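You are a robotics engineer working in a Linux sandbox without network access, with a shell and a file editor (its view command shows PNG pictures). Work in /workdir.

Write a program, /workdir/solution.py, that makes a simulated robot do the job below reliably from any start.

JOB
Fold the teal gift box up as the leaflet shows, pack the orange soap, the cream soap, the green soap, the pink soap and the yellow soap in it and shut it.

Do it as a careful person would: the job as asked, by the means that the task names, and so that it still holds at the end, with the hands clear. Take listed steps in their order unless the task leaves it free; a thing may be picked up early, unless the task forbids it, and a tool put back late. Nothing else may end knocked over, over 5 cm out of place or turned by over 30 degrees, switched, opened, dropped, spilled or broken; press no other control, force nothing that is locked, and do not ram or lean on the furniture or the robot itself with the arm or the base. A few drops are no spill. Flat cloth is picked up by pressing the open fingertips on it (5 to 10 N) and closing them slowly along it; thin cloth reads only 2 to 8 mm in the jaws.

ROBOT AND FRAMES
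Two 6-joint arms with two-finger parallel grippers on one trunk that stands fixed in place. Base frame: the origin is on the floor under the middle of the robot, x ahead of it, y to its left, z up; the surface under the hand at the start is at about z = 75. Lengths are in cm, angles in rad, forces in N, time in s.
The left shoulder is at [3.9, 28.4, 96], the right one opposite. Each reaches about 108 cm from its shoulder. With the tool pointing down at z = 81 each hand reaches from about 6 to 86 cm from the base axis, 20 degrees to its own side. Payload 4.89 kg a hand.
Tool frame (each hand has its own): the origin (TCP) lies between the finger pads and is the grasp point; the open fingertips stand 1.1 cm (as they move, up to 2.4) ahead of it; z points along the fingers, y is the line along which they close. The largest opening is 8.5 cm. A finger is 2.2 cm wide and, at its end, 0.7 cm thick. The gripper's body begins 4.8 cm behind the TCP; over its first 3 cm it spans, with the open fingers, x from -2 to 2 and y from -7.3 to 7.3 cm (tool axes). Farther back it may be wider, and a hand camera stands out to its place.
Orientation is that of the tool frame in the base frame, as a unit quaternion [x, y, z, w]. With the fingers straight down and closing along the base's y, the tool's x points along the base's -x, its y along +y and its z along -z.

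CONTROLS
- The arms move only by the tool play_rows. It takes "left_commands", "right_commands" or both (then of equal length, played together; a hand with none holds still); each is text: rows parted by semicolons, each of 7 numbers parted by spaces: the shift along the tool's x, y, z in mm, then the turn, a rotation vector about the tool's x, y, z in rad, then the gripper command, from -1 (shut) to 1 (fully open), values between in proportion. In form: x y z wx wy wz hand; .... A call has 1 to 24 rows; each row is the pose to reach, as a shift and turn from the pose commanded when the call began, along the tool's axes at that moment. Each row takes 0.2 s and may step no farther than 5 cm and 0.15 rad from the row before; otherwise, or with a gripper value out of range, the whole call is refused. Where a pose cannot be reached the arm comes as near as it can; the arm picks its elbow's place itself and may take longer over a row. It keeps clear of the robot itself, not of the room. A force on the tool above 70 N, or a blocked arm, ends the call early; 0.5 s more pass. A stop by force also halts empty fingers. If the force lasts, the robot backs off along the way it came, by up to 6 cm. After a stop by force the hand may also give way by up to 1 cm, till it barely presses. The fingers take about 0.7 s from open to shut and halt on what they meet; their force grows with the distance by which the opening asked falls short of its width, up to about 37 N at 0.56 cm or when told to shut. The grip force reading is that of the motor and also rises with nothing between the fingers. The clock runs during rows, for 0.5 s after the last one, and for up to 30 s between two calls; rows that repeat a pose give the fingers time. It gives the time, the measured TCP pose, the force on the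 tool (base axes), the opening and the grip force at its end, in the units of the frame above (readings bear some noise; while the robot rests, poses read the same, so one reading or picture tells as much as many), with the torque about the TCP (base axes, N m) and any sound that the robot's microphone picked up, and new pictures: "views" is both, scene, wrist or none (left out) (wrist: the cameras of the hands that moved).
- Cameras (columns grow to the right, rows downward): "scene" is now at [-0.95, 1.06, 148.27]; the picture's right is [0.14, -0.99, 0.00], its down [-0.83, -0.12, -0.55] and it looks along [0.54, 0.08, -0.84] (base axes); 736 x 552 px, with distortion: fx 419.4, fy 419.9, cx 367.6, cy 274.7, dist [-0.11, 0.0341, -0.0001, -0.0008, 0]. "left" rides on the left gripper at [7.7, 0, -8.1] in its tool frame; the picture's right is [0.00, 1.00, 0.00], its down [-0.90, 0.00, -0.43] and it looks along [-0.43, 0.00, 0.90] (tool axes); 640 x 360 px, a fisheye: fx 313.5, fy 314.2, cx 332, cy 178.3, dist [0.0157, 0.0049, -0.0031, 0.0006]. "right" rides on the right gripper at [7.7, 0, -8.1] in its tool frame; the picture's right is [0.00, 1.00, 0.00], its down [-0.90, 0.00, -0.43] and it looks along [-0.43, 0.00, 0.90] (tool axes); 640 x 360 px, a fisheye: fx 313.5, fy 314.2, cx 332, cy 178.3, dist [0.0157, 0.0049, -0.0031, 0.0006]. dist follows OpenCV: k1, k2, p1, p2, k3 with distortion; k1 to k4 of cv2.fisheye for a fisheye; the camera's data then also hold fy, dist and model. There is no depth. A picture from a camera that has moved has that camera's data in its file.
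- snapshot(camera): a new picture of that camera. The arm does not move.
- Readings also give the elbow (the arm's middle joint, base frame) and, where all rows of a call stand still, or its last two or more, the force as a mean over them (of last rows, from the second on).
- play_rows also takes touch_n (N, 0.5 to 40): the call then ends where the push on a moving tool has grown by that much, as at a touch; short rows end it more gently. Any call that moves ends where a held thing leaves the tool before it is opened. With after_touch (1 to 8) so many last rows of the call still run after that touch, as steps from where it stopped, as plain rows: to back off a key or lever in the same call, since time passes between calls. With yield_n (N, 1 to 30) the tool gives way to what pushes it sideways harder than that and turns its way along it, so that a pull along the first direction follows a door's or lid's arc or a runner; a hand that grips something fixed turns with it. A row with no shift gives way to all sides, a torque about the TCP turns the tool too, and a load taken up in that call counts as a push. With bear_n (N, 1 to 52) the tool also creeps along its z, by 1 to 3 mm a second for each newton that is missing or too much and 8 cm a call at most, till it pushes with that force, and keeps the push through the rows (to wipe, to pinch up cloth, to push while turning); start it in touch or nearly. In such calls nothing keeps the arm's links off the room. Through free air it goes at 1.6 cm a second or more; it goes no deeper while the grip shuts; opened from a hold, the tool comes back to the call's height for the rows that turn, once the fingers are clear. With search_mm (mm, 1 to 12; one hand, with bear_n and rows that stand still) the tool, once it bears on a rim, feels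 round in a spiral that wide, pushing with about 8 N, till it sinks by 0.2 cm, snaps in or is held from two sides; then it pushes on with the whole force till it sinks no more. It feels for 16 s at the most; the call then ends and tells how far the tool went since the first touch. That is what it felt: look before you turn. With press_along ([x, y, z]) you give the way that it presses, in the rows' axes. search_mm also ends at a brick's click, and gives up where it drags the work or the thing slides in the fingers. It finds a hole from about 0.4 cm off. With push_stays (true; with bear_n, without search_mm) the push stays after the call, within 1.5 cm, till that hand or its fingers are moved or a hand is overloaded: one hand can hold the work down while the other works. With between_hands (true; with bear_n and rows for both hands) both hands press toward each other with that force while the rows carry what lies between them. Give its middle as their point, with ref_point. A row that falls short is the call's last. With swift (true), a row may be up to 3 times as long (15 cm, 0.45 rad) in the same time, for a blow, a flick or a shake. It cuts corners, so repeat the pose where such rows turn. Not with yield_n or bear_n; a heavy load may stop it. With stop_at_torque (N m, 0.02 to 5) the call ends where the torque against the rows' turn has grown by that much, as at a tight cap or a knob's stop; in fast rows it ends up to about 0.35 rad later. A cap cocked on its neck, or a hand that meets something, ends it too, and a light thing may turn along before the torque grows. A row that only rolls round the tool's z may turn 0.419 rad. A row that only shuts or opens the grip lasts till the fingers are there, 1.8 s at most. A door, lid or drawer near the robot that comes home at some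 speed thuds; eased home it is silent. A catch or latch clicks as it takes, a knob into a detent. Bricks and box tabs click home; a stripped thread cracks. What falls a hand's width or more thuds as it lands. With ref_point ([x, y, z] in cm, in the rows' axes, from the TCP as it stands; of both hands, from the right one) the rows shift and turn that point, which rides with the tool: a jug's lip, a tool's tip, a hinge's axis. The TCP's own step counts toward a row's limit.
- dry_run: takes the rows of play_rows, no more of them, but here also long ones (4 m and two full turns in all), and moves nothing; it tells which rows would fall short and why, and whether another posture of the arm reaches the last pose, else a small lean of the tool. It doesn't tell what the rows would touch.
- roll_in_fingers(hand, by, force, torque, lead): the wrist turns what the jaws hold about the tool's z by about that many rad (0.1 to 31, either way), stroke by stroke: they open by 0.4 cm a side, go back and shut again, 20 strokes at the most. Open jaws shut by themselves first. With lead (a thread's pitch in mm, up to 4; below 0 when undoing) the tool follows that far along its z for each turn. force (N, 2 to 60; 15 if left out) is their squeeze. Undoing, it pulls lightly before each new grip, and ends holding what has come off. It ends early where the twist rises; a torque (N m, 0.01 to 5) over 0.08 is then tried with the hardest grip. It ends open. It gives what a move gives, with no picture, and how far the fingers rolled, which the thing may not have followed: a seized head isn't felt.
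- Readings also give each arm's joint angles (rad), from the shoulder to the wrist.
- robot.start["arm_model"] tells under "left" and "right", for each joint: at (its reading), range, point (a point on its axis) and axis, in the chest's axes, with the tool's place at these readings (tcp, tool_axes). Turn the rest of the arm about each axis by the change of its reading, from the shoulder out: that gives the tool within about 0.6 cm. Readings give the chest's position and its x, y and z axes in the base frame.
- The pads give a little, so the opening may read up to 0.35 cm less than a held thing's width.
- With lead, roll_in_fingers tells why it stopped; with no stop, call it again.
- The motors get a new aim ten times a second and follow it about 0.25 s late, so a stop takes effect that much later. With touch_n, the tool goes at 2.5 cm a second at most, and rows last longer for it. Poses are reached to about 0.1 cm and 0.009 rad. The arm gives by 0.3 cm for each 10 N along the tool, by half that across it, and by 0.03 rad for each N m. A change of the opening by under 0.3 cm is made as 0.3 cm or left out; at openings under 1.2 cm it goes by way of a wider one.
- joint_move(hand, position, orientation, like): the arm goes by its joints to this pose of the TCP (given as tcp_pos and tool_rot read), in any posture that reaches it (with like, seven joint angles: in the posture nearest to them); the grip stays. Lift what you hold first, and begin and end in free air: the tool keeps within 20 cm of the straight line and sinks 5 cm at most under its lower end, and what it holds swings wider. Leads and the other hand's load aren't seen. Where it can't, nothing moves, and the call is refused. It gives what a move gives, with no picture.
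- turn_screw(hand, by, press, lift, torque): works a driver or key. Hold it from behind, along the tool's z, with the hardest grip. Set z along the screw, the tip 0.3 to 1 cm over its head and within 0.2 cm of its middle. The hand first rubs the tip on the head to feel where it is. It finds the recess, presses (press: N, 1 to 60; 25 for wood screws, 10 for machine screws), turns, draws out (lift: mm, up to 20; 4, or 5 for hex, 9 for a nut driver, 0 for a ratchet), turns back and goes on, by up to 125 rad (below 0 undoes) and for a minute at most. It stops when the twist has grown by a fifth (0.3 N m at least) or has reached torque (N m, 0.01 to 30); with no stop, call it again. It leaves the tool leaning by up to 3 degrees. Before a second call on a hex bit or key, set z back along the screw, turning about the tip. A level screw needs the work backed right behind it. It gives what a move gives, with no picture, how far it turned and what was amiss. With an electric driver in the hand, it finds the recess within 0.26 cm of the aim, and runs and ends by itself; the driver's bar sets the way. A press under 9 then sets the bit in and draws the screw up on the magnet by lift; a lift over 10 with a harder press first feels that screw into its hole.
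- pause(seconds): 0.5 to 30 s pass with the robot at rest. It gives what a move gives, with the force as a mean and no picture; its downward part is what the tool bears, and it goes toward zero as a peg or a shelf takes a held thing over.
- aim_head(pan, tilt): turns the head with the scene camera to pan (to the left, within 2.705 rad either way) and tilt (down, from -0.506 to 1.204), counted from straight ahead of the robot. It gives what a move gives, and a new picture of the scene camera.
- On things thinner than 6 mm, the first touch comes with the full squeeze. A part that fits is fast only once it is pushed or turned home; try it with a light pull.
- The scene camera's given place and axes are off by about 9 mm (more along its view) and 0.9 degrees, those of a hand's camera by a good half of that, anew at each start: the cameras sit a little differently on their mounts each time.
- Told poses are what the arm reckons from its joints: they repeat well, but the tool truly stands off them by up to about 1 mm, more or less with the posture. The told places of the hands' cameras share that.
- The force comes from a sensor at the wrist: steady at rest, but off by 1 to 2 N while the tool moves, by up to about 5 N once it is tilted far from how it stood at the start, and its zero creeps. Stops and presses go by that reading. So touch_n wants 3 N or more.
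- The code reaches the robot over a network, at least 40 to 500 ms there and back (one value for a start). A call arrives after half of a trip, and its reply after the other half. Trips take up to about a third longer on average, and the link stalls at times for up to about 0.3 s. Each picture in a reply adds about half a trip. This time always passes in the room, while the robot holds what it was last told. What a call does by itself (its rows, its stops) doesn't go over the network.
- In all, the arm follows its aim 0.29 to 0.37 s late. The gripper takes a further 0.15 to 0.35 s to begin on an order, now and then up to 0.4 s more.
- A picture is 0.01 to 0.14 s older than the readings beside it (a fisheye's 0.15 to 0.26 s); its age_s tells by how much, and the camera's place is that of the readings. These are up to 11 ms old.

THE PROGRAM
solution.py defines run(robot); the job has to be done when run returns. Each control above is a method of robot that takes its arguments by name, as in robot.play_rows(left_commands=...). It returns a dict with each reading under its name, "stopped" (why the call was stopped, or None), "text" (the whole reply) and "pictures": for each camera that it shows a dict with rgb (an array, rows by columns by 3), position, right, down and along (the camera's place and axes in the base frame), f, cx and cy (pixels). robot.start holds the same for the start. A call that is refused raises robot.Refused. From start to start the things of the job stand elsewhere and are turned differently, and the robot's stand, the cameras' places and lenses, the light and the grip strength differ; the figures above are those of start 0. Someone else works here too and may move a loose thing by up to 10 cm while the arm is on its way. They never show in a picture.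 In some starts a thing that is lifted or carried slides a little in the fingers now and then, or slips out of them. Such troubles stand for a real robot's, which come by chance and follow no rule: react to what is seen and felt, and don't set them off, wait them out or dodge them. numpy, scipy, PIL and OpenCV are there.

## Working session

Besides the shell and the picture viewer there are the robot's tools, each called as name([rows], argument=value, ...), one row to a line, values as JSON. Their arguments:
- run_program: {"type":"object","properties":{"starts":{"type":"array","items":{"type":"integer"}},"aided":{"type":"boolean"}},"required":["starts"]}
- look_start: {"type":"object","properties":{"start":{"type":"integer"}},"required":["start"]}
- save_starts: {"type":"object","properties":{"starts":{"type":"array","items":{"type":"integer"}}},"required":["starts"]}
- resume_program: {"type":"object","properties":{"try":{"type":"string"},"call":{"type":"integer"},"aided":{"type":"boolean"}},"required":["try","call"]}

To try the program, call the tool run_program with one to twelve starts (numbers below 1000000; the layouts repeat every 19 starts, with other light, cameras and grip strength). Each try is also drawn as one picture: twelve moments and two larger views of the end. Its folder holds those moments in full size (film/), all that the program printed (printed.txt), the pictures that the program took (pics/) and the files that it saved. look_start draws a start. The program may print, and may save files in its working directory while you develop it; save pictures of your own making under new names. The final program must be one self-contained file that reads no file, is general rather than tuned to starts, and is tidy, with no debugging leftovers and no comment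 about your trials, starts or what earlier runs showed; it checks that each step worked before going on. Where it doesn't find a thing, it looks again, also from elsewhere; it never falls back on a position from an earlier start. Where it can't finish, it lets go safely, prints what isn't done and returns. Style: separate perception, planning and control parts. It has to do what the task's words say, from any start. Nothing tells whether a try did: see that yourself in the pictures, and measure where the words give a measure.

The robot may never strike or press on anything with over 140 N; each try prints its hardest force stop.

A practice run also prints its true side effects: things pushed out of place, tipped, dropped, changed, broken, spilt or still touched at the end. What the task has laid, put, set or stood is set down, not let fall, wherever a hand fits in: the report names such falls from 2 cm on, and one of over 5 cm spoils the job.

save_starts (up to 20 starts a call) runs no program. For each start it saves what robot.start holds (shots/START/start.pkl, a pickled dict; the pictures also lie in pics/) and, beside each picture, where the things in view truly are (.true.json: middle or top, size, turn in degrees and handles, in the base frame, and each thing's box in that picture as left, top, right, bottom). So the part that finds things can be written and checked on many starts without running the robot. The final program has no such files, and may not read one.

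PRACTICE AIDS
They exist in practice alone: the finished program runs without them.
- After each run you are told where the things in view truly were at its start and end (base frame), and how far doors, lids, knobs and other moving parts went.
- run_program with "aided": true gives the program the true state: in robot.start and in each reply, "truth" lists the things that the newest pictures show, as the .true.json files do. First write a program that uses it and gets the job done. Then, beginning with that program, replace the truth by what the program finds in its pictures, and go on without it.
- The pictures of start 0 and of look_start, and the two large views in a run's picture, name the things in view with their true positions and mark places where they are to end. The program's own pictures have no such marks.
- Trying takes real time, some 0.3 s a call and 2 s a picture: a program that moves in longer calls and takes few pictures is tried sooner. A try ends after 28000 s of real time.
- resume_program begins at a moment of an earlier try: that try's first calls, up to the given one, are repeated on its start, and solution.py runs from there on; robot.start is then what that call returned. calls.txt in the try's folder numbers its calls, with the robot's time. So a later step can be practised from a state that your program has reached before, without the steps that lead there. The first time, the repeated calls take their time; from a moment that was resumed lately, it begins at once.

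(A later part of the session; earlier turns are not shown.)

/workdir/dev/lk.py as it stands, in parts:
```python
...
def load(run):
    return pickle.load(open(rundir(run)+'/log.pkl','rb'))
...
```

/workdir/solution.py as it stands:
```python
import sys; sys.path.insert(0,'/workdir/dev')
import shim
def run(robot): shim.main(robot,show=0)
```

```bash
cd /workdir; for s in 19 25 30 36 37 21 27; do echo == $s; grep -n -A14 '^\[[0-9]*\] roll_front' runs/057_start$s/trace.txt | head -24 | cut -c1-170; done; cat dev/lg.py dev/st.py dev/replay.py dev/rs.sh
```

```text
== 19
22:[112] roll_front t=328
23-[112]   slide 1 (43 19 -99) (51 15 -90)
24-[115]   look sup 0.74 err 0.02 -0.07 1.0
25-[121]   look sup 0.77 err -0.05 -0.06 0.4 RS=87(89)
26-[128]   look sup 0.57 err -0.16 -0.10 0.5
27-[143]   STOP stopped in row 6 (right hand): the held thing left the tool; the commanded pose 
28-[144]   STOP stopped in row 8 (right hand): the held thing left the tool; the commanded pose 
29-[147] !! Trying again: stopped in row 6 (right hand): the held thing left the tool; the commanded pose is now the measured one
30-[151]   look sup 0.40 err 0.02 0.07 0.8 IW=23(0) LS=88(88) LF=87(94) WT=54(0) LB=91(96) FW=52(90)
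31:[151] roll_front t=436
32-[157]   look sup 0.44 err -0.11 0.14 0.8 LB=91(96) IW=23(0) LF=87(93) WT=54(0) FW=52(87)
33-[165]   STOP stopped in row 3 (right hand): the force on the tool passed its limit at 73 N (t
34-[169] !! Trying again: stopped in row 3 (right hand): the force on the tool passed its limit at 73 N (the readings are from after the stop); the commanded pose is now 
35-[173]   look sup 0.40 err 0.08 0.09 0.8 IW=23(0) LF=87(95) LB=91(96) WT=56(0) FW=52(90)
36:[173] roll_front t=502
37-[179]   look sup 0.45 err -0.06 0.17 0.7 LB=91(96) IW=23(0) LF=87(96) WT=56(0) FW=52(88)
38-[187]   STOP stopped in row 3 (right hand): the force on the tool passed its limit at 76 N (t
39-[191] !! Stopped, as stopped in row 3 (right hand): the force on the tool passed its limit at 76 N (the readings are from after the stop); the commanded pose is now th
== 25
22:[113] roll_front t=305
23-[119]   look sup 0.74 err 0.06 0.03 -0.2
24-[132]   STOP stopped in row 21 (right hand): the held thing left the tool; the commanded pose
25-[136] !! Trying again: stopped in row 21 (right hand): the held thing left the tool; the commanded pose is now the measured one
26-[140]   look sup 0.56 err 0.15 0.03 0.0 IW=46(0) WT=20(0) FW=52(72)
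27:[140] roll_front t=374
28-[146]   look sup 0.53 err 0.14 -0.18 -0.0 IW=46(0) WT=20(0) FW=52(72)
29-[152]   STOP stopped in row 24 (right hand): the held thing left the tool; the commanded pose
30-[156] !! Trying again: stopped in row 24 (right hand): the held thing left the tool; the commanded pose is now the measured one
31-[160]   look sup 0.52 err 0.04 0.04 -0.2 RS=87(88) LS=88(88) IW=48(0) WT=20(0) FW=52(72)
32:[160] roll_front t=432
33-[166]   look sup 0.49 err 0.03 -0.09 -0.2 IW=48(0) WT=20(0) FW=52(72)
34-[188]   STOP stopped in row 8 (right hand): the held thing left the tool; the commanded pose 
35-[192] !! Stopped, as stopped in row 8 (right hand): the held thing left the tool; the commanded pose is now the measured one. Not done: lock the front wall, raise the 
== 30
22:[109] roll_front t=296
23-[116]   look sup 0.69 err -0.02 -0.12 0.4
24-[129]   STOP stopped in row 24 (right hand): the held thing left the tool; the commanded pose
25-[133] !! Trying again: stopped in row 24 (right hand): the held thing left the tool; the commanded pose is now the measured one
26-[137]   look sup 0.50 err 0.02 -0.13 0.4 RS=85(86) IW=48(14) WT=24(14) FW=52(72)
27:[137] roll_front t=370
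28-[144]   look sup 0.54 err -0.15 -0.15 0.5 IW=48(14) WT=24(14) FW=52(72)
29-[166]   STOP stopped in row 1 (right hand): the held thing left the tool; the commanded pose 
30-[170] !! Trying again: stopped in row 1 (right hand): the held thing left the tool; the commanded pose is now the measured one
31-[174]   look sup 0.48 err 0.12 -0.06 0.4 IW=48(3) LS=88(88) WT=23(3) FW=49(69)
32:[174] roll_front t=501
33-[181]   look sup 0.47 err 0.02 -0.04 0.4 IW=48(3) WT=23(3) FW=49(67)
34-[203]   STOP stopped in row 8 (right hand): the held thing left the tool; the commanded pose 
35-[207] !! Stopped, as stopped in row 8 (right hand): the held thing left the tool; the commanded pose is now the measured one. Not done: lock the front wall, raise the 
== 36
22:[113] roll_front t=319
23-[113]   slide -1 (45 15 -91) (51 15 -90)
24-[116]   look sup 0.76 err -0.10 0.04 -0.4
25-[122]   look sup 0.75 err -0.01 0.05 -0.7 LS=88(89)
26-[129]   look sup 0.78 err 0.13 -0.18 -0.8
27-[143]   STOP stopped in row 3 (right hand): the held thing left the tool; the commanded pose 
28-[144]   STOP stopped in row 8 (right hand): the held thing left the tool; the commanded pose 
29-[147] !! Trying again: stopped in row 3 (right hand): the held thing left the tool; the commanded pose is now the measured one
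30-[151]   look sup 0.51 err -0.08 -0.08 -0.3 RS=88(88) IW=26(0) WT=54(0) FW=52(92)
31:[151] roll_front t=422
32-[158]   look sup 0.49 err 0.13 -0.11 0.0 IW=26(0) WT=54(0) FW=52(90)
33-[166]   STOP stopped in row 3 (right hand): the force on the tool passed its limit at 72 N (t
34-[170] !! Trying again: stopped in row 3 (right hand): the force on the tool passed its limit at 72 N (the readings are from after the stop); the commanded pose is now 
35-[174]   look sup 0.52 err 0.05 -0.00 0.0 IW=26(0) WT=57(0) FW=52(92)
36:[174] roll_front t=487
37-[181]   look sup 0.44 err 0.17 -0.12 0.0 IW=26(0) WT=57(0) FW=52(91)
38-[207]   look sup 0.60 err 0.14 -0.09 -0.1 IW=26(95) WT=56(80) FW=18(27) LF=78(89)
39-[211] !! Stopped, as the front wall is not locked. Not done: lock the front wall, raise the back wall, fold the wings, fold the flap, stand the lid up, pack the soaps,
== 37
22:[113] roll_front t=331
23-[113]   slide -1 (43 12 -80) (48 15 -75)
24-[116]   look sup 0.79 err -0.11 0.09 -0.8
25-[122]   look sup 0.74 err -0.03 0.05 -0.3 LS=88(89)
26-[128]   look sup 0.74 err 0.07 -0.26 -0.4
27-[143]   STOP stopped in row 15 (right hand): the held thing left the tool; the commanded pose
28-[144]   STOP stopped in row 7 (right hand): the held thing left the tool; the commanded pose 
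29-[145]   STOP stopped in row 5 (right hand): the held thing left the tool; the commanded pose 
30-[147] !! Trying again: stopped in row 15 (right hand): the held thing left the tool; the commanded pose is now the measured one
31-[151]   look sup 0.45 err -0.08 -0.13 -0.5 IW=35(0) WT=56(0) FW=52(74)
32:[151] roll_front t=444
33-[158]   look sup 0.45 err 0.02 -0.30 -0.6 IW=35(0) WT=56(0) FW=52(73)
34-[184]   look sup 0.59 err 0.05 -0.26 -0.5 IW=31(97) WT=50(83) FW=17(26)
35-[188] !! Trying again: the front wall is not locked
36-[192]   look sup 0.59 err -0.07 -0.03 -0.5 IW=31(90) WT=50(88)
37:[192] roll_front t=554
38-[192]   slide -1 (47 15 -76) (48 15 -75)
39-[195]   look sup 0.72 err -0.10 -0.02 -0.4 IW=31(92) WT=50(88)
40-[201]   look sup 0.70 err -0.13 -0.00 -0.6 IW=31(93) WT=50(87)
41-[207]   look sup 0.66 err 0.03 -0.11 -0.7 IW=31(93)
42-[212]   STOP stopped in row 4 (right hand): the held thing left the tool; the commanded pose 
43-[216] !! Stopped, as stopped in row 4 (right hand): the held thing left the tool; the commanded pose is now the measured one. Not done: lock the front wall, raise the 
== 21
25:[118] roll_front t=316
26-[118]   slide 1 (45 18 -91) (50 16 -75)
27-[121]   look sup 0.80 err 0.04 0.10 -0.7
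28-[127]   look sup 0.78 err -0.02 0.12 -0.2 RS=87(88)
29-[133]   look sup 0.68 err 0.10 -0.11 -0.2
30-[148]   STOP stopped in row 15 (right hand): the held thing left the tool; the commanded pose
31-[150]   STOP stopped in row 4 (right hand): the held thing left the tool; the commanded pose 
32-[152] !! Trying again: stopped in row 15 (right hand): the held thing left the tool; the commanded pose is now the measured one
33-[156]   look sup 0.48 err 0.18 -0.04 0.1 LS=88(88) IW=34(0) WT=56(0) FW=52(74)
34:[156] roll_front t=418
35-[163]   look sup 0.40 err 0.19 -0.11 -0.1 IW=34(0) WT=56(0) FW=52(72)
36-[189]   look sup 0.56 err 0.17 -0.06 -0.0 IW=33(97) WT=54(84) LF=81(82) FW=18(44)
37-[193] !! Trying again: the front wall is not locked
38-[197]   look sup 0.50 err 0.10 -0.00 -0.1 IW=33(73) WT=54(72) FW=18(13)
39:[197] roll_front t=517
40-[204]   look sup 0.49 err 0.09 -0.09 -0.2 IW=33(73) FW=18(11)
41-[214]   heard click, click
42-[220]   look sup 0.70 err 0.20 -0.20 -0.2 WT=90(83) RF=90(87) FW=89(94) IW=89(97) LF=90(82) RS=90(92)
43-[220] raise_back t=585
44-[220]   slide 1 (49 16 -75) (34 16 -95)
45-[223]   look sup 0.76 err -0.07 -0.02 -0.6 WT=90(83) IW=89(97)
46-[229]   look sup 0.71 err -0.07 -0.04 -0.4 WT=90(83) IW=89(97)
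47-[236]   look sup 0.42 err 0.09 0.02 0.3 IW=89(97) WT=90(83)
48-[248]   look sup 0.29 err 0.02 -0.25 -0.5 IW=89(97) BW=30(70) WT=90(83)
== 27
25:[123] roll_front t=362
26-[129]   look sup 0.71 err 0.11 -0.12 -0.2
27-[145]   STOP stopped in row 24 (right hand): the held thing left the tool; the commanded pose
28-[149] !! Trying again: stopped in row 24 (right hand): the held thing left the tool; the commanded pose is now the measured one
29-[153]   look sup 0.51 err -0.05 -0.00 -0.2 RS=87(87) LS=88(88) IW=69(0) WT=24(0) FW=52(93)
30:[153] roll_front t=450
31-[160]   look sup 0.36 err 0.04 -0.18 -0.1 IW=69(0) WT=24(0) FW=52(91)
32-[186]   look sup 0.54 err 0.11 -0.17 0.1 IW=62(96) WT=21(83) FW=23(42) LF=80(85)
33-[190] !! Trying again: the front wall is not locked
34-[194]   look sup 0.64 err 0.09 0.01 0.1 IW=62(51) WT=21(56) FW=23(0)
35:[194] roll_front t=562
36-[201]   look sup 0.69 err 0.00 -0.00 -0.1 IW=62(49) FW=23(0)
37-[215]   heard click, click
38-[220]   look sup 0.57 err 0.04 -0.13 -0.4 WT=83(83) RF=90(87) FW=89(93) IW=96(97) LF=90(78)
39-[220] raise_back t=644
40-[220]   slide 1 (49 15 -95) (36 14 -90)
41-[223]   look sup 0.66 err 0.06 -0.10 -0.5
42-[229]   look sup 0.67 err -0.03 -0.14 -0.5 RB=92(88)
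43-[235]   look sup 0.53 err 0.11 0.03 -0.0
44-[246]   look sup 0.35 err 0.12 -0.24 -0.3 BW=31(31)
45-[256]   look sup 0.73 err -0.02 0.03 -0.2 BW=2(0)
46-[256] fold_wings t=749
47-[262]   look sup 0.67 err -0.00 0.06 -0.1 FLAP=19(16)
48-[273]   look sup 0.68 err -0.05 0.07 -0.3 LW=50(49)
import pickle,sys,numpy as np
d=pickle.load(open(f'/workdir/runs/{sys.argv[1]}/log.pkl','rb')); a,b=int(sys.argv[2]),int(sys.argv[3])
for i,(n,k,r) in enumerate(d['log'][a-1:b],a):
    if n=='snapshot' or not isinstance(r,dict): print(i,n,k); continue
    hs=[h for h in('left','right') if h+'_commands' in k]
    print(i,n[:4],'t%.1f'%r['time'],*['%s[%d] %s w%.2f'%(h[0],k[h+'_commands'].count(';')+1,r[h+'_tcp_pos'],r[h+'_opening']) for h in hs],'FL',r['left_ft_force'],'FR',r['right_ft_force'],(r['stopped'] or '')[:60],r.get('heard') or '')
"""st.py run a b panels...: tool in the true box frame, with true angles"""
from lk import *
run,a,b=sys.argv[1],int(sys.argv[2]),int(sys.argv[3]); INV={v:k for k,v in shim.SH.items()}
d=load(run)
for j in range(a-1,min(b,len(d['log']))):
    nm,k,r=d['log'][j]
    if not isinstance(r,dict): print(j+1,nm,r); continue
    if nm=='snapshot': print(j+1,'snap',k['camera']); continue
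    tp,ta=truth_at(d,0,j+1); txt=''
    for h in('left','right'):
        if h+'_commands' in k:
            R=Rotation.from_quat(r[h+'_tool_rot']).as_matrix(); w=r[h+'_opening']
            p=tp.local(np.array(r[h+'_tcp_pos'])+R[:,2]*fingertip_lead(min(w,8.5))); txt+=' %s[%d] tip %.2f %.2f %.2f w%.2f'%(h[0],k[h+'_commands'].count(';')+1,*p,w)
    print(j+1,txt or nm,'FL %.0f %.0f %.0f FR %.0f %.0f %.0f'%(*(np.array(r['left_ft_force'])@tp.R),*(np.array(r['right_ft_force'])@tp.R)),'box %.1f %.1f %.0f'%(tp.x,tp.y,tp.yaw),*['%s=%.0f'%(n,ta[INV[n]]) for n in sys.argv[4:]],(r['stopped'] or '')[:40],r.get('heard') or '')
"""Development only: records replies, and feeds them back when a try is resumed."""
import time, sys, pickle, os, json, atexit
class Rec:
    def __init__(s,robot):
        s._r=robot; s.Refused=robot.Refused; s.log=[]; s.spent={}; s.pre=[]; s.start=robot.start
        if robot.start.get('time',1)!=0.0 and os.path.exists('/workdir/dev/resume.json'):
            j=json.load(open('/workdir/dev/resume.json'))
            d=pickle.load(open('/workdir/'+j['try']+'/log.pkl','rb'))
            s.start=d['start']; s.pre=d['log'][:j['call']]; s.out=sys.stdout; sys.stdout=open(os.devnull,'w')
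    def replaying(s): return len(s.log)<len(s.pre)
    def save(s): pickle.dump({'start':s.start,'log':s.log,'looks':getattr(s,'looks',[])},open('log.pkl','wb'))
    def __getattr__(s,name):
        def call(**kw):
            i=len(s.log)
            if i<len(s.pre):
                n,k,r=s.pre[i]
                if n!=name or k!=kw: print(file=s.out,end=' ');s.out.write('!! differs %d '%(i+1)) and 0 and print('!! replay differs at call',i+1,name,n)
                if i+1==len(s.pre): sys.stdout=s.out; print('==== resumed after call',i+1)
            else:
                t=time.time()
                try: r=getattr(s._r,name)(**kw); s.spent[name]=s.spent.get(name,0)+time.time()-t
                except s.Refused as e: r=('refused',str(e))
            s.log.append((name,kw,r))
            if isinstance(r,tuple): raise s.Refused(r[1])
            return r
        return call
#!/bin/bash
echo "{\"try\":\"runs/$1\",\"call\":$2}" > /workdir/dev/resume.json
```

```bash
cd /workdir/dev; python3 lg.py 057_start19 136 147; python3 lg.py 057_start25 128 136; python3 - <<'E'
import pickle
d=pickle.load(open('/workdir/runs/057_start19/log.pkl','rb'))
for i in (141,142,143):
    n,k,r=d['log'][i]; print(i+1,{a:(b if len(str(b))<150 else str(b)[:150]) for a,b in k.items()}); print(r['text'][:900]); print()
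E
```

```text
136 play t391.7 r[18] [42.1, 14.88, 86.31] w3.20 FL [5.7, -0.1, 35.3] FR [-3.5, -0.4, 1.6]  
137 play t394.6 r[10] [30.73, 14.73, 82.3] w3.20 FL [5.7, -0.5, 35.3] FR [-0.4, 0.3, -0.2]  
138 play t397.5 r[10] [32.05, 14.83, 78.88] w0.00 FL [5.2, -0.4, 35.8] FR [-0.9, 0.3, -0.2]  
139 play t400.6 r[11] [40.42, 14.9, 84.65] w0.00 FL [5.4, -0.2, 35.4] FR [-2.1, -1.2, -0.8]  
140 play t406.5 r[24] [43.65, 14.9, 83.31] w4.28 FL [5.3, 0.2, 35.3] FR [0.9, 1.0, 3.6]  
141 play t408.6 r[6] [43.35, 14.93, 83.1] w4.81 FL [5.2, 0.0, 35.1] FR [0.8, 0.2, 3.7]  
142 play t414.4 r[24] [44.04, 14.92, 80.31] w3.31 FL [5.1, -0.1, 35.5] FR [0.9, 1.2, 4.2]  
143 play t417.2 r[6] [43.85, 14.94, 79.97] w2.65 FL [0.2, 0.0, 3.1] FR [0.2, -0.2, 1.3] stopped in row 6 (right hand): the held thing left the tool; 
144 play t420.2 r[8] [43.77, 14.9, 83.95] w2.48 FL [1.3, -0.3, 1.2] FR [-0.2, -0.3, -0.3] stopped in row 8 (right hand): the held thing left the tool; 
145 play t422.5 r[7] [43.75, 14.87, 102.98] w2.48 FL [1.2, -0.3, 1.0] FR [0.5, 0.0, -0.9]  
146 play t425.1 l[8] [55.33, 19.57, 81.65] w0.00 FL [1.3, -0.4, 0.0] FR [0.3, 0.0, -0.7]  
147 play t427.6 l[8] [55.0, 19.54, 104.46] w0.00 FL [1.3, -0.3, -0.2] FR [0.0, -0.1, -0.7]  
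128 play t341.8 r[10] [30.82, 13.12, 78.9] w0.00 FL [3.5, 0.9, 33.5] FR [-0.8, 1.2, 0.0]  
129 play t344.7 r[11] [39.05, 14.47, 84.71] w0.00 FL [3.6, 0.6, 33.0] FR [-2.8, 1.5, 0.0]  
130 play t350.6 r[24] [42.16, 15.01, 83.27] w4.20 FL [4.0, 0.8, 33.0] FR [-0.7, -0.4, 4.5]  
131 play t352.5 r[6] [41.83, 14.97, 83.09] w4.81 FL [3.7, 1.1, 33.3] FR [-1.7, 1.1, 3.6]  
132 play t357.3 r[24] [42.64, 15.13, 81.05] w3.23 FL [-2.1, 1.4, 5.2] FR [-2.3, 1.0, 3.6] stopped in row 21 (right hand): the held thing left the tool 
133 play t359.4 r[7] [42.41, 15.07, 84.83] w3.15 FL [-0.1, 1.2, 3.2] FR [-0.9, 0.3, 0.0]  
134 play t361.5 r[7] [42.49, 15.03, 102.79] w3.15 FL [-0.6, 0.9, 3.8] FR [-0.6, 0.5, 0.5]  
135 play t363.8 l[8] [52.87, 21.6, 81.54] w0.00 FL [0.1, 0.1, -0.9] FR [-0.7, 0.5, 0.3]  
136 play t366.1 l[8] [52.42, 21.66, 104.28] w0.00 FL [-0.6, 0.6, -1.0] FR [-0.2, 0.5, -0.2]  
142 {'right_commands': '0.00 -4.29 11.22 0.00000 0.00000 -0.00000 0.0588;0.00 -4.29 11.22 0.00000 0.00000 -0.00000 0.0588;0.00 -4.29 11.22 0.00000 0.00000 -0.00000 0.0588;0.0'}
time: 414.4
left_tcp_pos: [54.42, 18.55, 77.84]
left_tool_rot: [0.909, 0.38, -0.153, 0.07]
left_ft_force: [5.1, -0.1, 35.5]
left_mean force: [5.03, -0.08, 35.33]
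left_moment: [0.14, -0.03, -0.08]
left_opening: 0.0
left_grip_force: 29.8
left_joint angles: [0.077, 0.506, 0.0, 1.953, 2.244, 1.307, -2.302]
left_elbow: [26.48, 39.7, 133.19]
right_tcp_pos: [44.04, 14.92, 80.31]
right_tool_rot: [0.708, -0.706, 0.02, -0.022]
right_ft_force: [0.9, 1.2, 4.2]
right_mean force: [1.11, 0.86, 4.49]
right_moment: [-0.03, -0.03, 0.0]
right_opening: 3.31
right_grip_force: 1.5
right_joint angles: [0.799, 0.67, 0.0, 1.602, 2.314, 1.609, -0.777]
right_elbow: [23.91, -22.59, 129.29]
right joints allow a turn about the tool's z of: [3.84, -2.269]
chest position: [-0.05, -0.01, 95.99]
chest axes: [[1.0, 0.0, 0.0006], [0.0, 1.0, 0.0002], [-0.0006, -0.0002, 1.0]]
head pan, tilt: [0.201, 1.0]

143 {'right_commands': '0.00 1.91 4.08 -0.04800 0.00000 0.00000 -0.4165;0.00 1.91 4.08 -0.04800 0.00000 0.00000 -0.4165;0.00 1.91 4.08 -0.04800 0.00000 0.00000 -0.4165;0.00 1'}
time: 417.2
left_tcp_pos: [54.42, 18.55, 77.89]
left_tool_rot: [0.909, 0.38, -0.153, 0.07]
left_ft_force: [0.2, 0.0, 3.1]
left_mean force: [5.12, -0.14, 35.25]
left_moment: [0.09, 0.15, -0.08]
left_opening: 0.0
left_grip_force: 30.1
left_joint angles: [0.077, 0.503, 0.0, 1.955, 2.243, 1.307, -2.302]
left_elbow: [26.41, 39.71, 133.19]
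right_tcp_pos: [43.85, 14.94, 79.97]
right_tool_rot: [0.709, -0.705, 0.003, -0.005]
right_ft_force: [0.2, -0.2, 1.3]
right_mean force: [-0.42, -0.47, 7.16]
right_moment: [0.04, -0.04, -0.02]
right_opening: 2.65
right_grip_force: 3.5
right_joint angles: [0.789, 0.677, 0.0, 1.585, 2.272, 1.574, -0.789]
right_elbow: [24.3, -22.61, 129.1]
right joints allow a turn about the tool's z of: [3.84, -2.269]
chest position: [-0.02, -0.01, 95.99]
chest axes: [[1.0, -0.0001, 0.0001], [0.0001, 1.0, 0.0001], [-0.0001, -0.0001, 1.0]]
head pan, tilt: [0.201, 1.0]
stopped in 

144 {'right_commands': '0.00 0.00 0.00 0.00000 0.00000 0.00000 -0.4165;0.00 0.00 0.00 0.00000 0.00000 0.00000 -0.4165;0.00 0.00 0.00 0.00000 0.00000 0.00000 -0.4165;0.00 -0.0'}
time: 420.2
left_tcp_pos: [54.45, 18.56, 77.89]
left_tool_rot: [0.909, 0.38, -0.153, 0.07]
left_ft_force: [1.3, -0.3, 1.2]
left_moment: [0.06, 0.12, -0.07]
left_opening: 0.0
left_grip_force: 30.0
left_joint angles: [0.075, 0.503, 0.0, 1.955, 2.243, 1.309, -2.302]
left_elbow: [26.41, 39.71, 133.19]
right_tcp_pos: [43.77, 14.9, 83.95]
right_tool_rot: [0.71, -0.705, 0.001, -0.003]
right_ft_force: [-0.2, -0.3, -0.3]
right_moment: [0.02, 0.07, -0.01]
right_opening: 2.48
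right_grip_force: 0.0
right_joint angles: [0.789, 0.621, 0.0, 1.56, 2.187, 1.573, -0.789]
right_elbow: [22.9, -23.99, 130.59]
right joints allow a turn about the tool's z of: [3.84, -2.269]
chest position: [-0.01, -0.01, 95.99]
chest axes: [[1.0, 0.0, 0.0], [0.0, 1.0, 0.0], [0.0, 0.0, 1.0]]
head pan, tilt: [0.201, 1.0]
stopped in row 8 (right hand): the held thing left the tool; the commanded pose is now the measured one
```

```bash
cd /workdir/dev; cat lk.py an.py build.py; ls /workdir/runs | tail -45 | tr '\n' ' '; df -h /workdir | tail -1
```

```text
"""Replays a logged look: lk.py run call [overlay]"""
from vis import *
import shim
def rundir(run):
    import os
    return f'/workdir/runs/{run}' if os.path.isdir(f'/workdir/runs/{run}') else sorted(glob.glob(f'/workdir/runs/{run}*'))[0]
def load(run):
    return pickle.load(open(rundir(run)+'/log.pkl','rb'))
def truth_at(d,n,m):
    """truth accumulated up to call m"""
    ang=dict(FLAT); tp=None
    for name,k,r in d['log'][:m]:
        p,a,_=shim.truth_of([r])
        if p: tp=p
        ang.update(a)
    return tp,ang
def views_of(d,L):
    n=L['call']; vs=[]
    for name,k,r in d['log'][n:n+len(L['cams'])]:
        c=k['camera']; vs.append(View(c,r['pictures'][c],L['mounts'][c].copy()))
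    return vs
def err(tp,p):
    e=tp.local(p.origin); return '%.2f %.2f %.1f'%(e[0],e[1],wrap(p.yaw-tp.yaw))
if __name__=='__main__':
    d=load(sys.argv[1]); L=min(d['looks'],key=lambda L:abs(L['call']+len(L['cams'])-int(sys.argv[2])))
    vs=views_of(d,L); tp,ta=truth_at(d,L['call'],L['call']+len(vs))
    E=Eyes(None); E.place=Place(*L['place']); E.angles=L['angles']
    s=E.follow(vs,E.place,L['scans'],L['kw'].get('reach',1.0))
    print('both',err(tp,s.place),'%.2f'%s.support,{k:(round(a),round(ta[k])) for k,a in s.angles.items() if a or abs(ta[k])>2})
    for v in vs:
        q=E.follow([v],E.place,L['scans'],L['kw'].get('reach',1.0)); print(v.camera,err(tp,q.place),'%.2f'%q.support,{k:(round(a),round(ta[k])) for k,a in q.angles.items() if a},np.round(v.mount,3))
    sheet([overlay(v,s.place,s.angles,1.5) for v in vs]+([overlay(v,Place(tp.x,tp.y,tp.yaw,s.place.z),ta,1.5) for v in vs] if len(sys.argv)>3 else []),2)
"""an.py runs: odd looks, retries and step times"""
import sys,re
for run in sys.argv[1:]:
    print('==',run); step=''
    for l in open(f'/workdir/runs/{run}/trace.txt').read().split('\n'):
        m=re.match(r'\[(\d+)\] (\w.*) t=',l)
        if m: step=m.group(2)
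        m=re.search(r'look sup (\S+) err (\S+) (\S+) (\S+)',l); odd=[]
        if m:
            s,a,b,c=map(float,m.groups())
            if s<.4 or abs(a)>.33 or abs(b)>.33 or abs(c)>1.6: odd.append(m.group(0))
            odd+=['%s=%s(%s)'%x for x in re.findall(r'(\w+)=(-?\d+)\((-?\d+)\)',l) if abs(int(x[1])-int(x[2]))>10]
        m=re.search(r'soap (\w+) n\d+ h(\S+) fit (\S+) err (\S+) (\S+) (\S+) (\S+)',l)
        if m and (m.group(2)!='2.2' or max(abs(float(m.group(k))) for k in(4,5))>.45 or abs(float(m.group(7)))>4): odd.append(l[6:120])
        if 'NONE' in l or '!!' in l or 'CAP' in l or 'Error' in l or 'FAILED' in l or 'STOP' in l and 'changed by as much' not in l: odd.append(l[6:130])
        if odd: print(' ',l.split(']')[0]+']',step,':',*odd)
import glob,sys
def source(): return ''.join(open(f).read() for f in sorted(glob.glob('/workdir/src/[a-z]_*.py')))
open('/workdir/dev/sol.py','w').write(source())
if 'final' in sys.argv: open('/workdir/solution.py','w').write(source())
036_start4 037_start4 038_start4 039_start4 040_start4 041_start4 042_start4 043_start4 044_start4 045_start4 046_start4 047_start4 048_start4 049_start4 050_start4 051_start4 052_start4 053_start14 054_start0 054_start12 054_start5 055_start1 055_start10 055_start16 055_start18 055_start3 055_start4 055_start5 055_start7 056_start14 056_start16 056_start18 056_start9 057_start19 057_start21 057_start25 057_start27 057_start28 057_start29 057_start30 057_start32 057_start34 057_start35 057_start36 057_start37 /dev/vda        252G  4.7G   77G   6% /
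```

```bash
cd /workdir/dev; cat mock.py; grep -v soap ../runs/057_start28/trace.txt | cut -c1-150
```

```text
"""Kinematic dry run of the whole program: reach, clearances, time."""
from t2 import *
import inspect, collections
def elbow(arm,p,R):
    w,j,n=arm.joints(p,R); j=j-arm.offset*n; d=j-arm.base; d=d-n*(d@n); L=min(np.linalg.norm(d),arm.upper+arm.fore-.01); e=unit(d); up=np.cross(e,n); up*=np.sign(up[2])
    a=(arm.upper**2-arm.fore**2+L*L)/(2*L); return arm.base+e*a+up*math.sqrt(max(arm.upper**2-a*a,0))
def handpts(g):
    L=fingertip_lead(g); P=[]
    for s in(-1,1):
        for x in(-1.1,1.1):
            for y,z in((g/2,L),(g/2+.7,L),(g/2,L-1),(g/2+.9,L-1),(g/2,L-2),(g/2+1.1,L-2),(g/2+1.5,L-3.5),(g/2+2,L-5)): P.append((x,s*y,z))
        for x in(-2,2):
            for z in(-4.8,-6.3,-7.8): P.append((x,s*(3.8+g*.41),z))
    for z in(-9,-12,-15,-18):
        for a in range(0,360,45): P.append((4*cos(a),4*sin(a),z))
    for x in(6,9.5):
        for y in(-2,2):
            for z in(-7.5,-11): P.append((x,y,z))
    return np.array(P)
def card_dist(pts,angles):
    best=(9,'')
    for (n,pan),(R,t) in zip(PANELS.items(),panel_frames(angles).values()):
        q=(pts-t)@R; inward=unit(np.cross(Z,np.roll(pan.outline,-1,0)-pan.outline))
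        out=np.maximum(-(q@inward.T-np.sum(pan.outline*inward,1)).min(1),0); d=np.hypot(out,q[:,2]-HALF).min()-HALF
        best=min(best,(d,n))
    return best
class Fake:
    class Refused(Exception): pass
    def __init__(s,seed):
        s.start,s.T,s.tp,v,s.soaps,s.arms,s.tb=setup(seed); s.t=0; s.n=0; s.pics=0; s.notes={}; s.grip={}
        s.pose={k:Pose(np.array(s.start[h+'_tcp_pos']),Rotation.from_quat(s.start[h+'_tool_rot']).as_matrix(),8.5) for k,h in HANDS.items()}
    def where(s):
        f=[x.function for x in inspect.stack(0) if x.filename.endswith('sol.py') and x.function not in('play','follow','go','persist','work','run','<listcomp>')]
        return '<'.join(dict.fromkeys(f))
    def note(s,kind,val,w,extra=''):
        k=(w,kind)
        if k not in s.notes or val<s.notes[k][0]: s.notes[k]=(val,extra)
    def reply(s):
        r={'stopped':None,'time':s.t}
        for k,h in HANDS.items():
            p,R,g=s.pose[k]; r.update({h+'_tcp_pos':p,h+'_tool_rot':Rotation.from_matrix(R).as_quat(),h+'_opening':max(g,s.grip.get(k,.2)),h+'_ft_force':np.zeros(3),h+'_elbow':elbow(s.arms[k],p,R)})
        r['heard']='click, click'; return r
    def pause(s,seconds): s.t+=seconds+.3; s.n+=1; return s.reply()
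    def play_rows(s,touch_n=None,**cmd):
        w=s.where(); rows={k:np.array([list(map(float,r.split())) for r in cmd[h+'_commands'].split(';')]) for k,h in HANDS.items() if h+'_commands' in cmd}
        base=dict(s.pose); N=len(next(iter(rows.values()))); assert N<=24
        for i in range(N):
            for k,r in rows.items():
                a=s.pose[k]; b=Pose(base[k].p+base[k].R@r[i,:3]/10,base[k].R@Rotation.from_rotvec(r[i,3:6]).as_matrix(),(r[i,6]+1)*4.25)
                assert np.linalg.norm(a.p-b.p)<5 and Rotation.from_matrix(a.R.T@b.R).magnitude()<.15; s.pose[k]=b
                lw=s.arms[k].leeway(b.p,b.R)
                if lw<-.6: s.note('reach '+HANDS[k],lw,w,'roll %.0f'%s.arms[k].roll(b.p,b.R))
                c=min(s.tb.clearance(c)-rad for c,rad in s.arms[k].balls(*b))
                if c<0 and 'pack' not in w: s.note('things '+HANDS[k],c,w)
                if s.job.eyes.place and 'travel' in w.split('<')[0]:
                    pts=np.vstack([s.job.eyes.place.local(a.p+(b.p-a.p)*f+handpts(b.gap)@b.R.T) for f in(.25,.5,.75,1)])
                    d,n=card_dist(pts,s.job.eyes.angles)
                    if d<1.0 and not(i<1 and 'FIRST' not in s.notes): s.note('card '+HANDS[k],d,w,n+' row %d/%d'%(i+1,N))
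            A,B=[s.arms[k].whole(s.pose[k]) for k in HANDS]
            d=np.linalg.norm(np.array([c for c,_ in A])[:,None]-np.array([c for c,_ in B]),axis=-1)-np.array([r for _,r in A])[:,None]-np.array([r for _,r in B])
            if d.min()<-1.6: s.note('arms',d.min(),w,'%d %d row %d/%d'%(*np.unravel_index(d.argmin(),d.shape),i+1,N))
        s.t+=N*.2+.8; s.n+=1; return s.reply()
RES={('side',0,115):86,('front ear',-44,-1):-13,('front ear',-44,125):76,('back ear',-44,125):92,('front wall',30,100):90,('back wall',0,70):43,('back wall',0,50):20,('back wall',.1,45):20,('back wall',10,75):43,
 ('lid',0,30):3,('lid',-10,20):1,('lid',.1,45):10,('lid',20,90):63,('lid',20,96):92,('flap',0,60):22,('flap',0,115):79,('wing',0,100):49,('floor',.1,30):3,('wing',30,92):88,('flap',30,92):88}
def main(seed):
    F=Fake(seed); job=F.job=Job(F); E=job.eyes; log=[]
    def look(cams,*scans,reach=1):
        F.t+=.6*len(cams); F.pics+=len(cams)
        for *names,lo,hi in scans: E.angles={**E.angles,**dict.fromkeys(names,RES[(names[0].replace('left ','').replace('right ',''),lo,hi)])}
    def view(c): F.t+=.6; F.pics+=1; return c
    E.look=look; E.view=view; E.calibrate=lambda v:True; E.find_blank=lambda:setattr(E,'place',F.tp)
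    sol.find_soaps=lambda v,z:dict(F.soaps); sol.Table=lambda *a:F.tb; truth=dict(F.soaps)
    def fs(view,colour,z,sizes=None,slack=0): return [] if z>78 else [truth[colour]]
    sol.find_soap=fs
    def force(side):
        w=F.where().split('<')[0]; return Z*30 if w=='press' else Z*5 if w=='stand_on_wall' else inspect.stack(0)[1].frame.f_locals['crease'].out*15+Z*3
    job.force=force
    def touches(side,poses,f,step=.5):
        w=F.where().split('<')[0]; H=job.hands
        if w=='feel_table': H.go(side,[shifted(poses[0],Z*3.3)],step); return True
        if w=='set_down':
            H.go(side,[shifted(poses[0],Z)],step); L=inspect.stack(0)[2].frame.f_locals; sp=L['spot']; F.grip={}
            truth[L['colour']]=Soap(Place(*E.place.points(sp.origin)[:2],E.place.yaw+sp.yaw,75.3),SOAP,0); return True
        H.go(side,poses,step); g=inspect.stack(0)[1].frame.f_locals['grip']; F.grip={1:g.width}; log.append('w%.0f'%g.width); return False
    job.hands.touches=touches
    for n in('slide','drag'):
        def wrapf(f,n):
            def g(*a): log.append('%s:%s%s(%d %d %d)'%(F.where().split('<')[-1],n,a[:-1],a[-1].x,a[-1].y,a[-1].yaw)); return f(*a)
            return g
        setattr(job,n,wrapf(getattr(job,n),n))
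    job.work(); print(seed,'t %.0f calls %d pics %d worker %d'%(F.t,F.n,F.pics,job.lid_worker()),*log)
    for (w,k),(v,e) in F.notes.items(): print('   ',k,'%.1f'%v,w,e)
for s in sys.argv[1:]: main(int(s))
[8]   STOP stopped in row 8 (left hand): the force on the tool changed by as much as was as
[28] calib True z 75.00 at 38.1 15.4 -91.9 err -0.16 -0.05 0.06
[28] fold_side 1 t=74
[35]   look sup 0.73 err 0.10 -0.26 -0.2
[46]   look sup 0.66 err 0.17 -0.22 0.0 RS=87(88) RF=-13(-25)
[46] fold_side -1 t=138
[52]   look sup 0.80 err 0.04 -0.35 0.2 RB=-13(-15)
[63]   look sup 0.64 err -0.03 -0.21 0.1 LS=87(88) LF=-13(-14)
[63]   slide 1 (38 15 -92) (40 9 -95)
[66]   look sup 0.91 err 0.11 -0.16 0.2
[72]   look sup 0.85 err 0.14 -0.11 -0.5
[78]   look sup 0.65 err 0.00 -0.21 -0.5
[78] fold_ear -1 -1 left front ear 155 3 71 t=240
[85]   look sup 0.50 err 0.05 -0.07 -0.5 LF=86(88) RF=-13(-17) LS=82(84)
[85] fold_ear -1 1 left back ear 157 14 86 t=261
[92]   look sup 0.52 err 0.01 -0.04 -0.4 LB=90(89) RB=-13(-18) RF=-13(-17)
[99]   look sup 0.85 err 0.15 -0.02 -0.4
[99] fold_ear 1 -1 right front ear 155 3 71 t=310
[106]   look sup 0.66 err 0.02 -0.06 -0.4 RF=88(89) RS=82(84)
[106] fold_ear 1 1 right back ear 157 14 86 t=331
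[113]   look sup 0.63 err 0.04 -0.10 -0.5 RB=92(90)
[113] roll_front t=363
[113]   slide 1 (40 9 -95) (50 9 -75)
[116]   look sup 0.74 err 0.13 0.08 -0.5
[122]   look sup 0.73 err 0.01 0.02 -0.7 RS=88(88)
[129]   look sup 0.57 err -0.00 -0.01 -0.6
[149]   heard click, click
[154]   look sup 0.57 err -0.01 -0.26 0.1 WT=83(83) LS=89(83) FW=89(86) IW=96(97) LF=90(87)
[154] raise_back t=501
[154]   slide -1 (49 9 -76) (30 6 -85)
[157]   look sup 0.74 err -0.07 -0.17 0.1
[163]   look sup 0.74 err 0.04 -0.19 0.1 LB=90(86)
[169]   look sup 0.59 err -0.15 -0.07 -0.3
[180]   look sup 0.58 err -0.12 -0.24 -0.6 BW=32(31)
[189]   look sup 0.67 err 0.06 -0.06 -0.4 BW=2(1)
[189] fold_wings t=613
[196]   look sup 0.72 err -0.15 -0.22 -0.3 FLAP=20(28)
[207]   look sup 0.70 err -0.11 -0.27 -0.2 FLAP=20(27) LW=50(50)
[210]   look sup 0.73 err 0.01 0.00 -0.4 FLAP=20(26)
[216]   look sup 0.73 err -0.01 -0.12 -0.4 FL=3(2) FLAP=20(25)
[227]   look sup 0.74 err -0.00 -0.15 -0.4 RW=50(50)
[230]   look sup 0.70 err -0.13 -0.06 -0.5 FL=0(0)
[230] fold_flap t=724
[235]   look sup 0.52 err -0.05 0.00 -0.2 FL=4(3)
[242]   look sup 0.52 err -0.05 -0.10 -0.2 FLAP=85(85)
[245]   look sup 0.56 err 0.06 -0.09 -0.3 FL=0(0)
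[245] stand_lid t=774
[247]   look sup 0.51 err 0.04 0.02 -0.0
[259]   look sup 0.62 err 0.10 -0.16 -0.5
[259]   slide 1 (29 6 -85) (36 12 -90)
[262]   look sup 0.64 err 0.09 -0.06 -0.5 RB=92(87) BW=40(41) LID=4(2)
[268]   look sup 0.62 err 0.03 -0.11 -0.0 RB=92(87)
[269] pack orange t=851
[283]   STOP stopped in row 8 (right hand): the force on the tool changed by as much as was a
[287]   look sup 0.56 err -0.08 -0.13 0.0
[288] pack cream t=888
[288] search cream t=888
[301]   STOP stopped in row 9 (right hand): the force on the tool changed by as much as was a
[305]   look sup 0.61 err 0.11 -0.10 0.0 RB=92(87)
[306] pack green t=927
[316]   STOP stopped in row 8 (right hand): the force on the tool changed by as much as was a
[320]   look sup 0.54 err -0.09 -0.10 0.0 RB=92(87)
[321] pack pink t=960
[335]   STOP stopped in row 9 (right hand): the force on the tool changed by as much as was a
[339]   look sup 0.72 err 0.06 -0.09 -0.1 RB=92(87)
[340] pack yellow t=998
[353]   STOP stopped in row 9 (right hand): the force on the tool changed by as much as was a
[357]   look sup 0.76 err 0.04 -0.09 -0.0 RB=92(87)
[358] shut t=1037
[362]   look sup 0.65 err 0.07 -0.16 -0.1
[372]   look sup 0.43 err 0.07 0.03 0.1 RW=87(88) LID=64(64)
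[384]   look sup 0.58 err 0.08 0.01 -0.7 RW=88(82) LW=88(88) LID=92(88)
[384] !! The box is folded, packed and shut.
```

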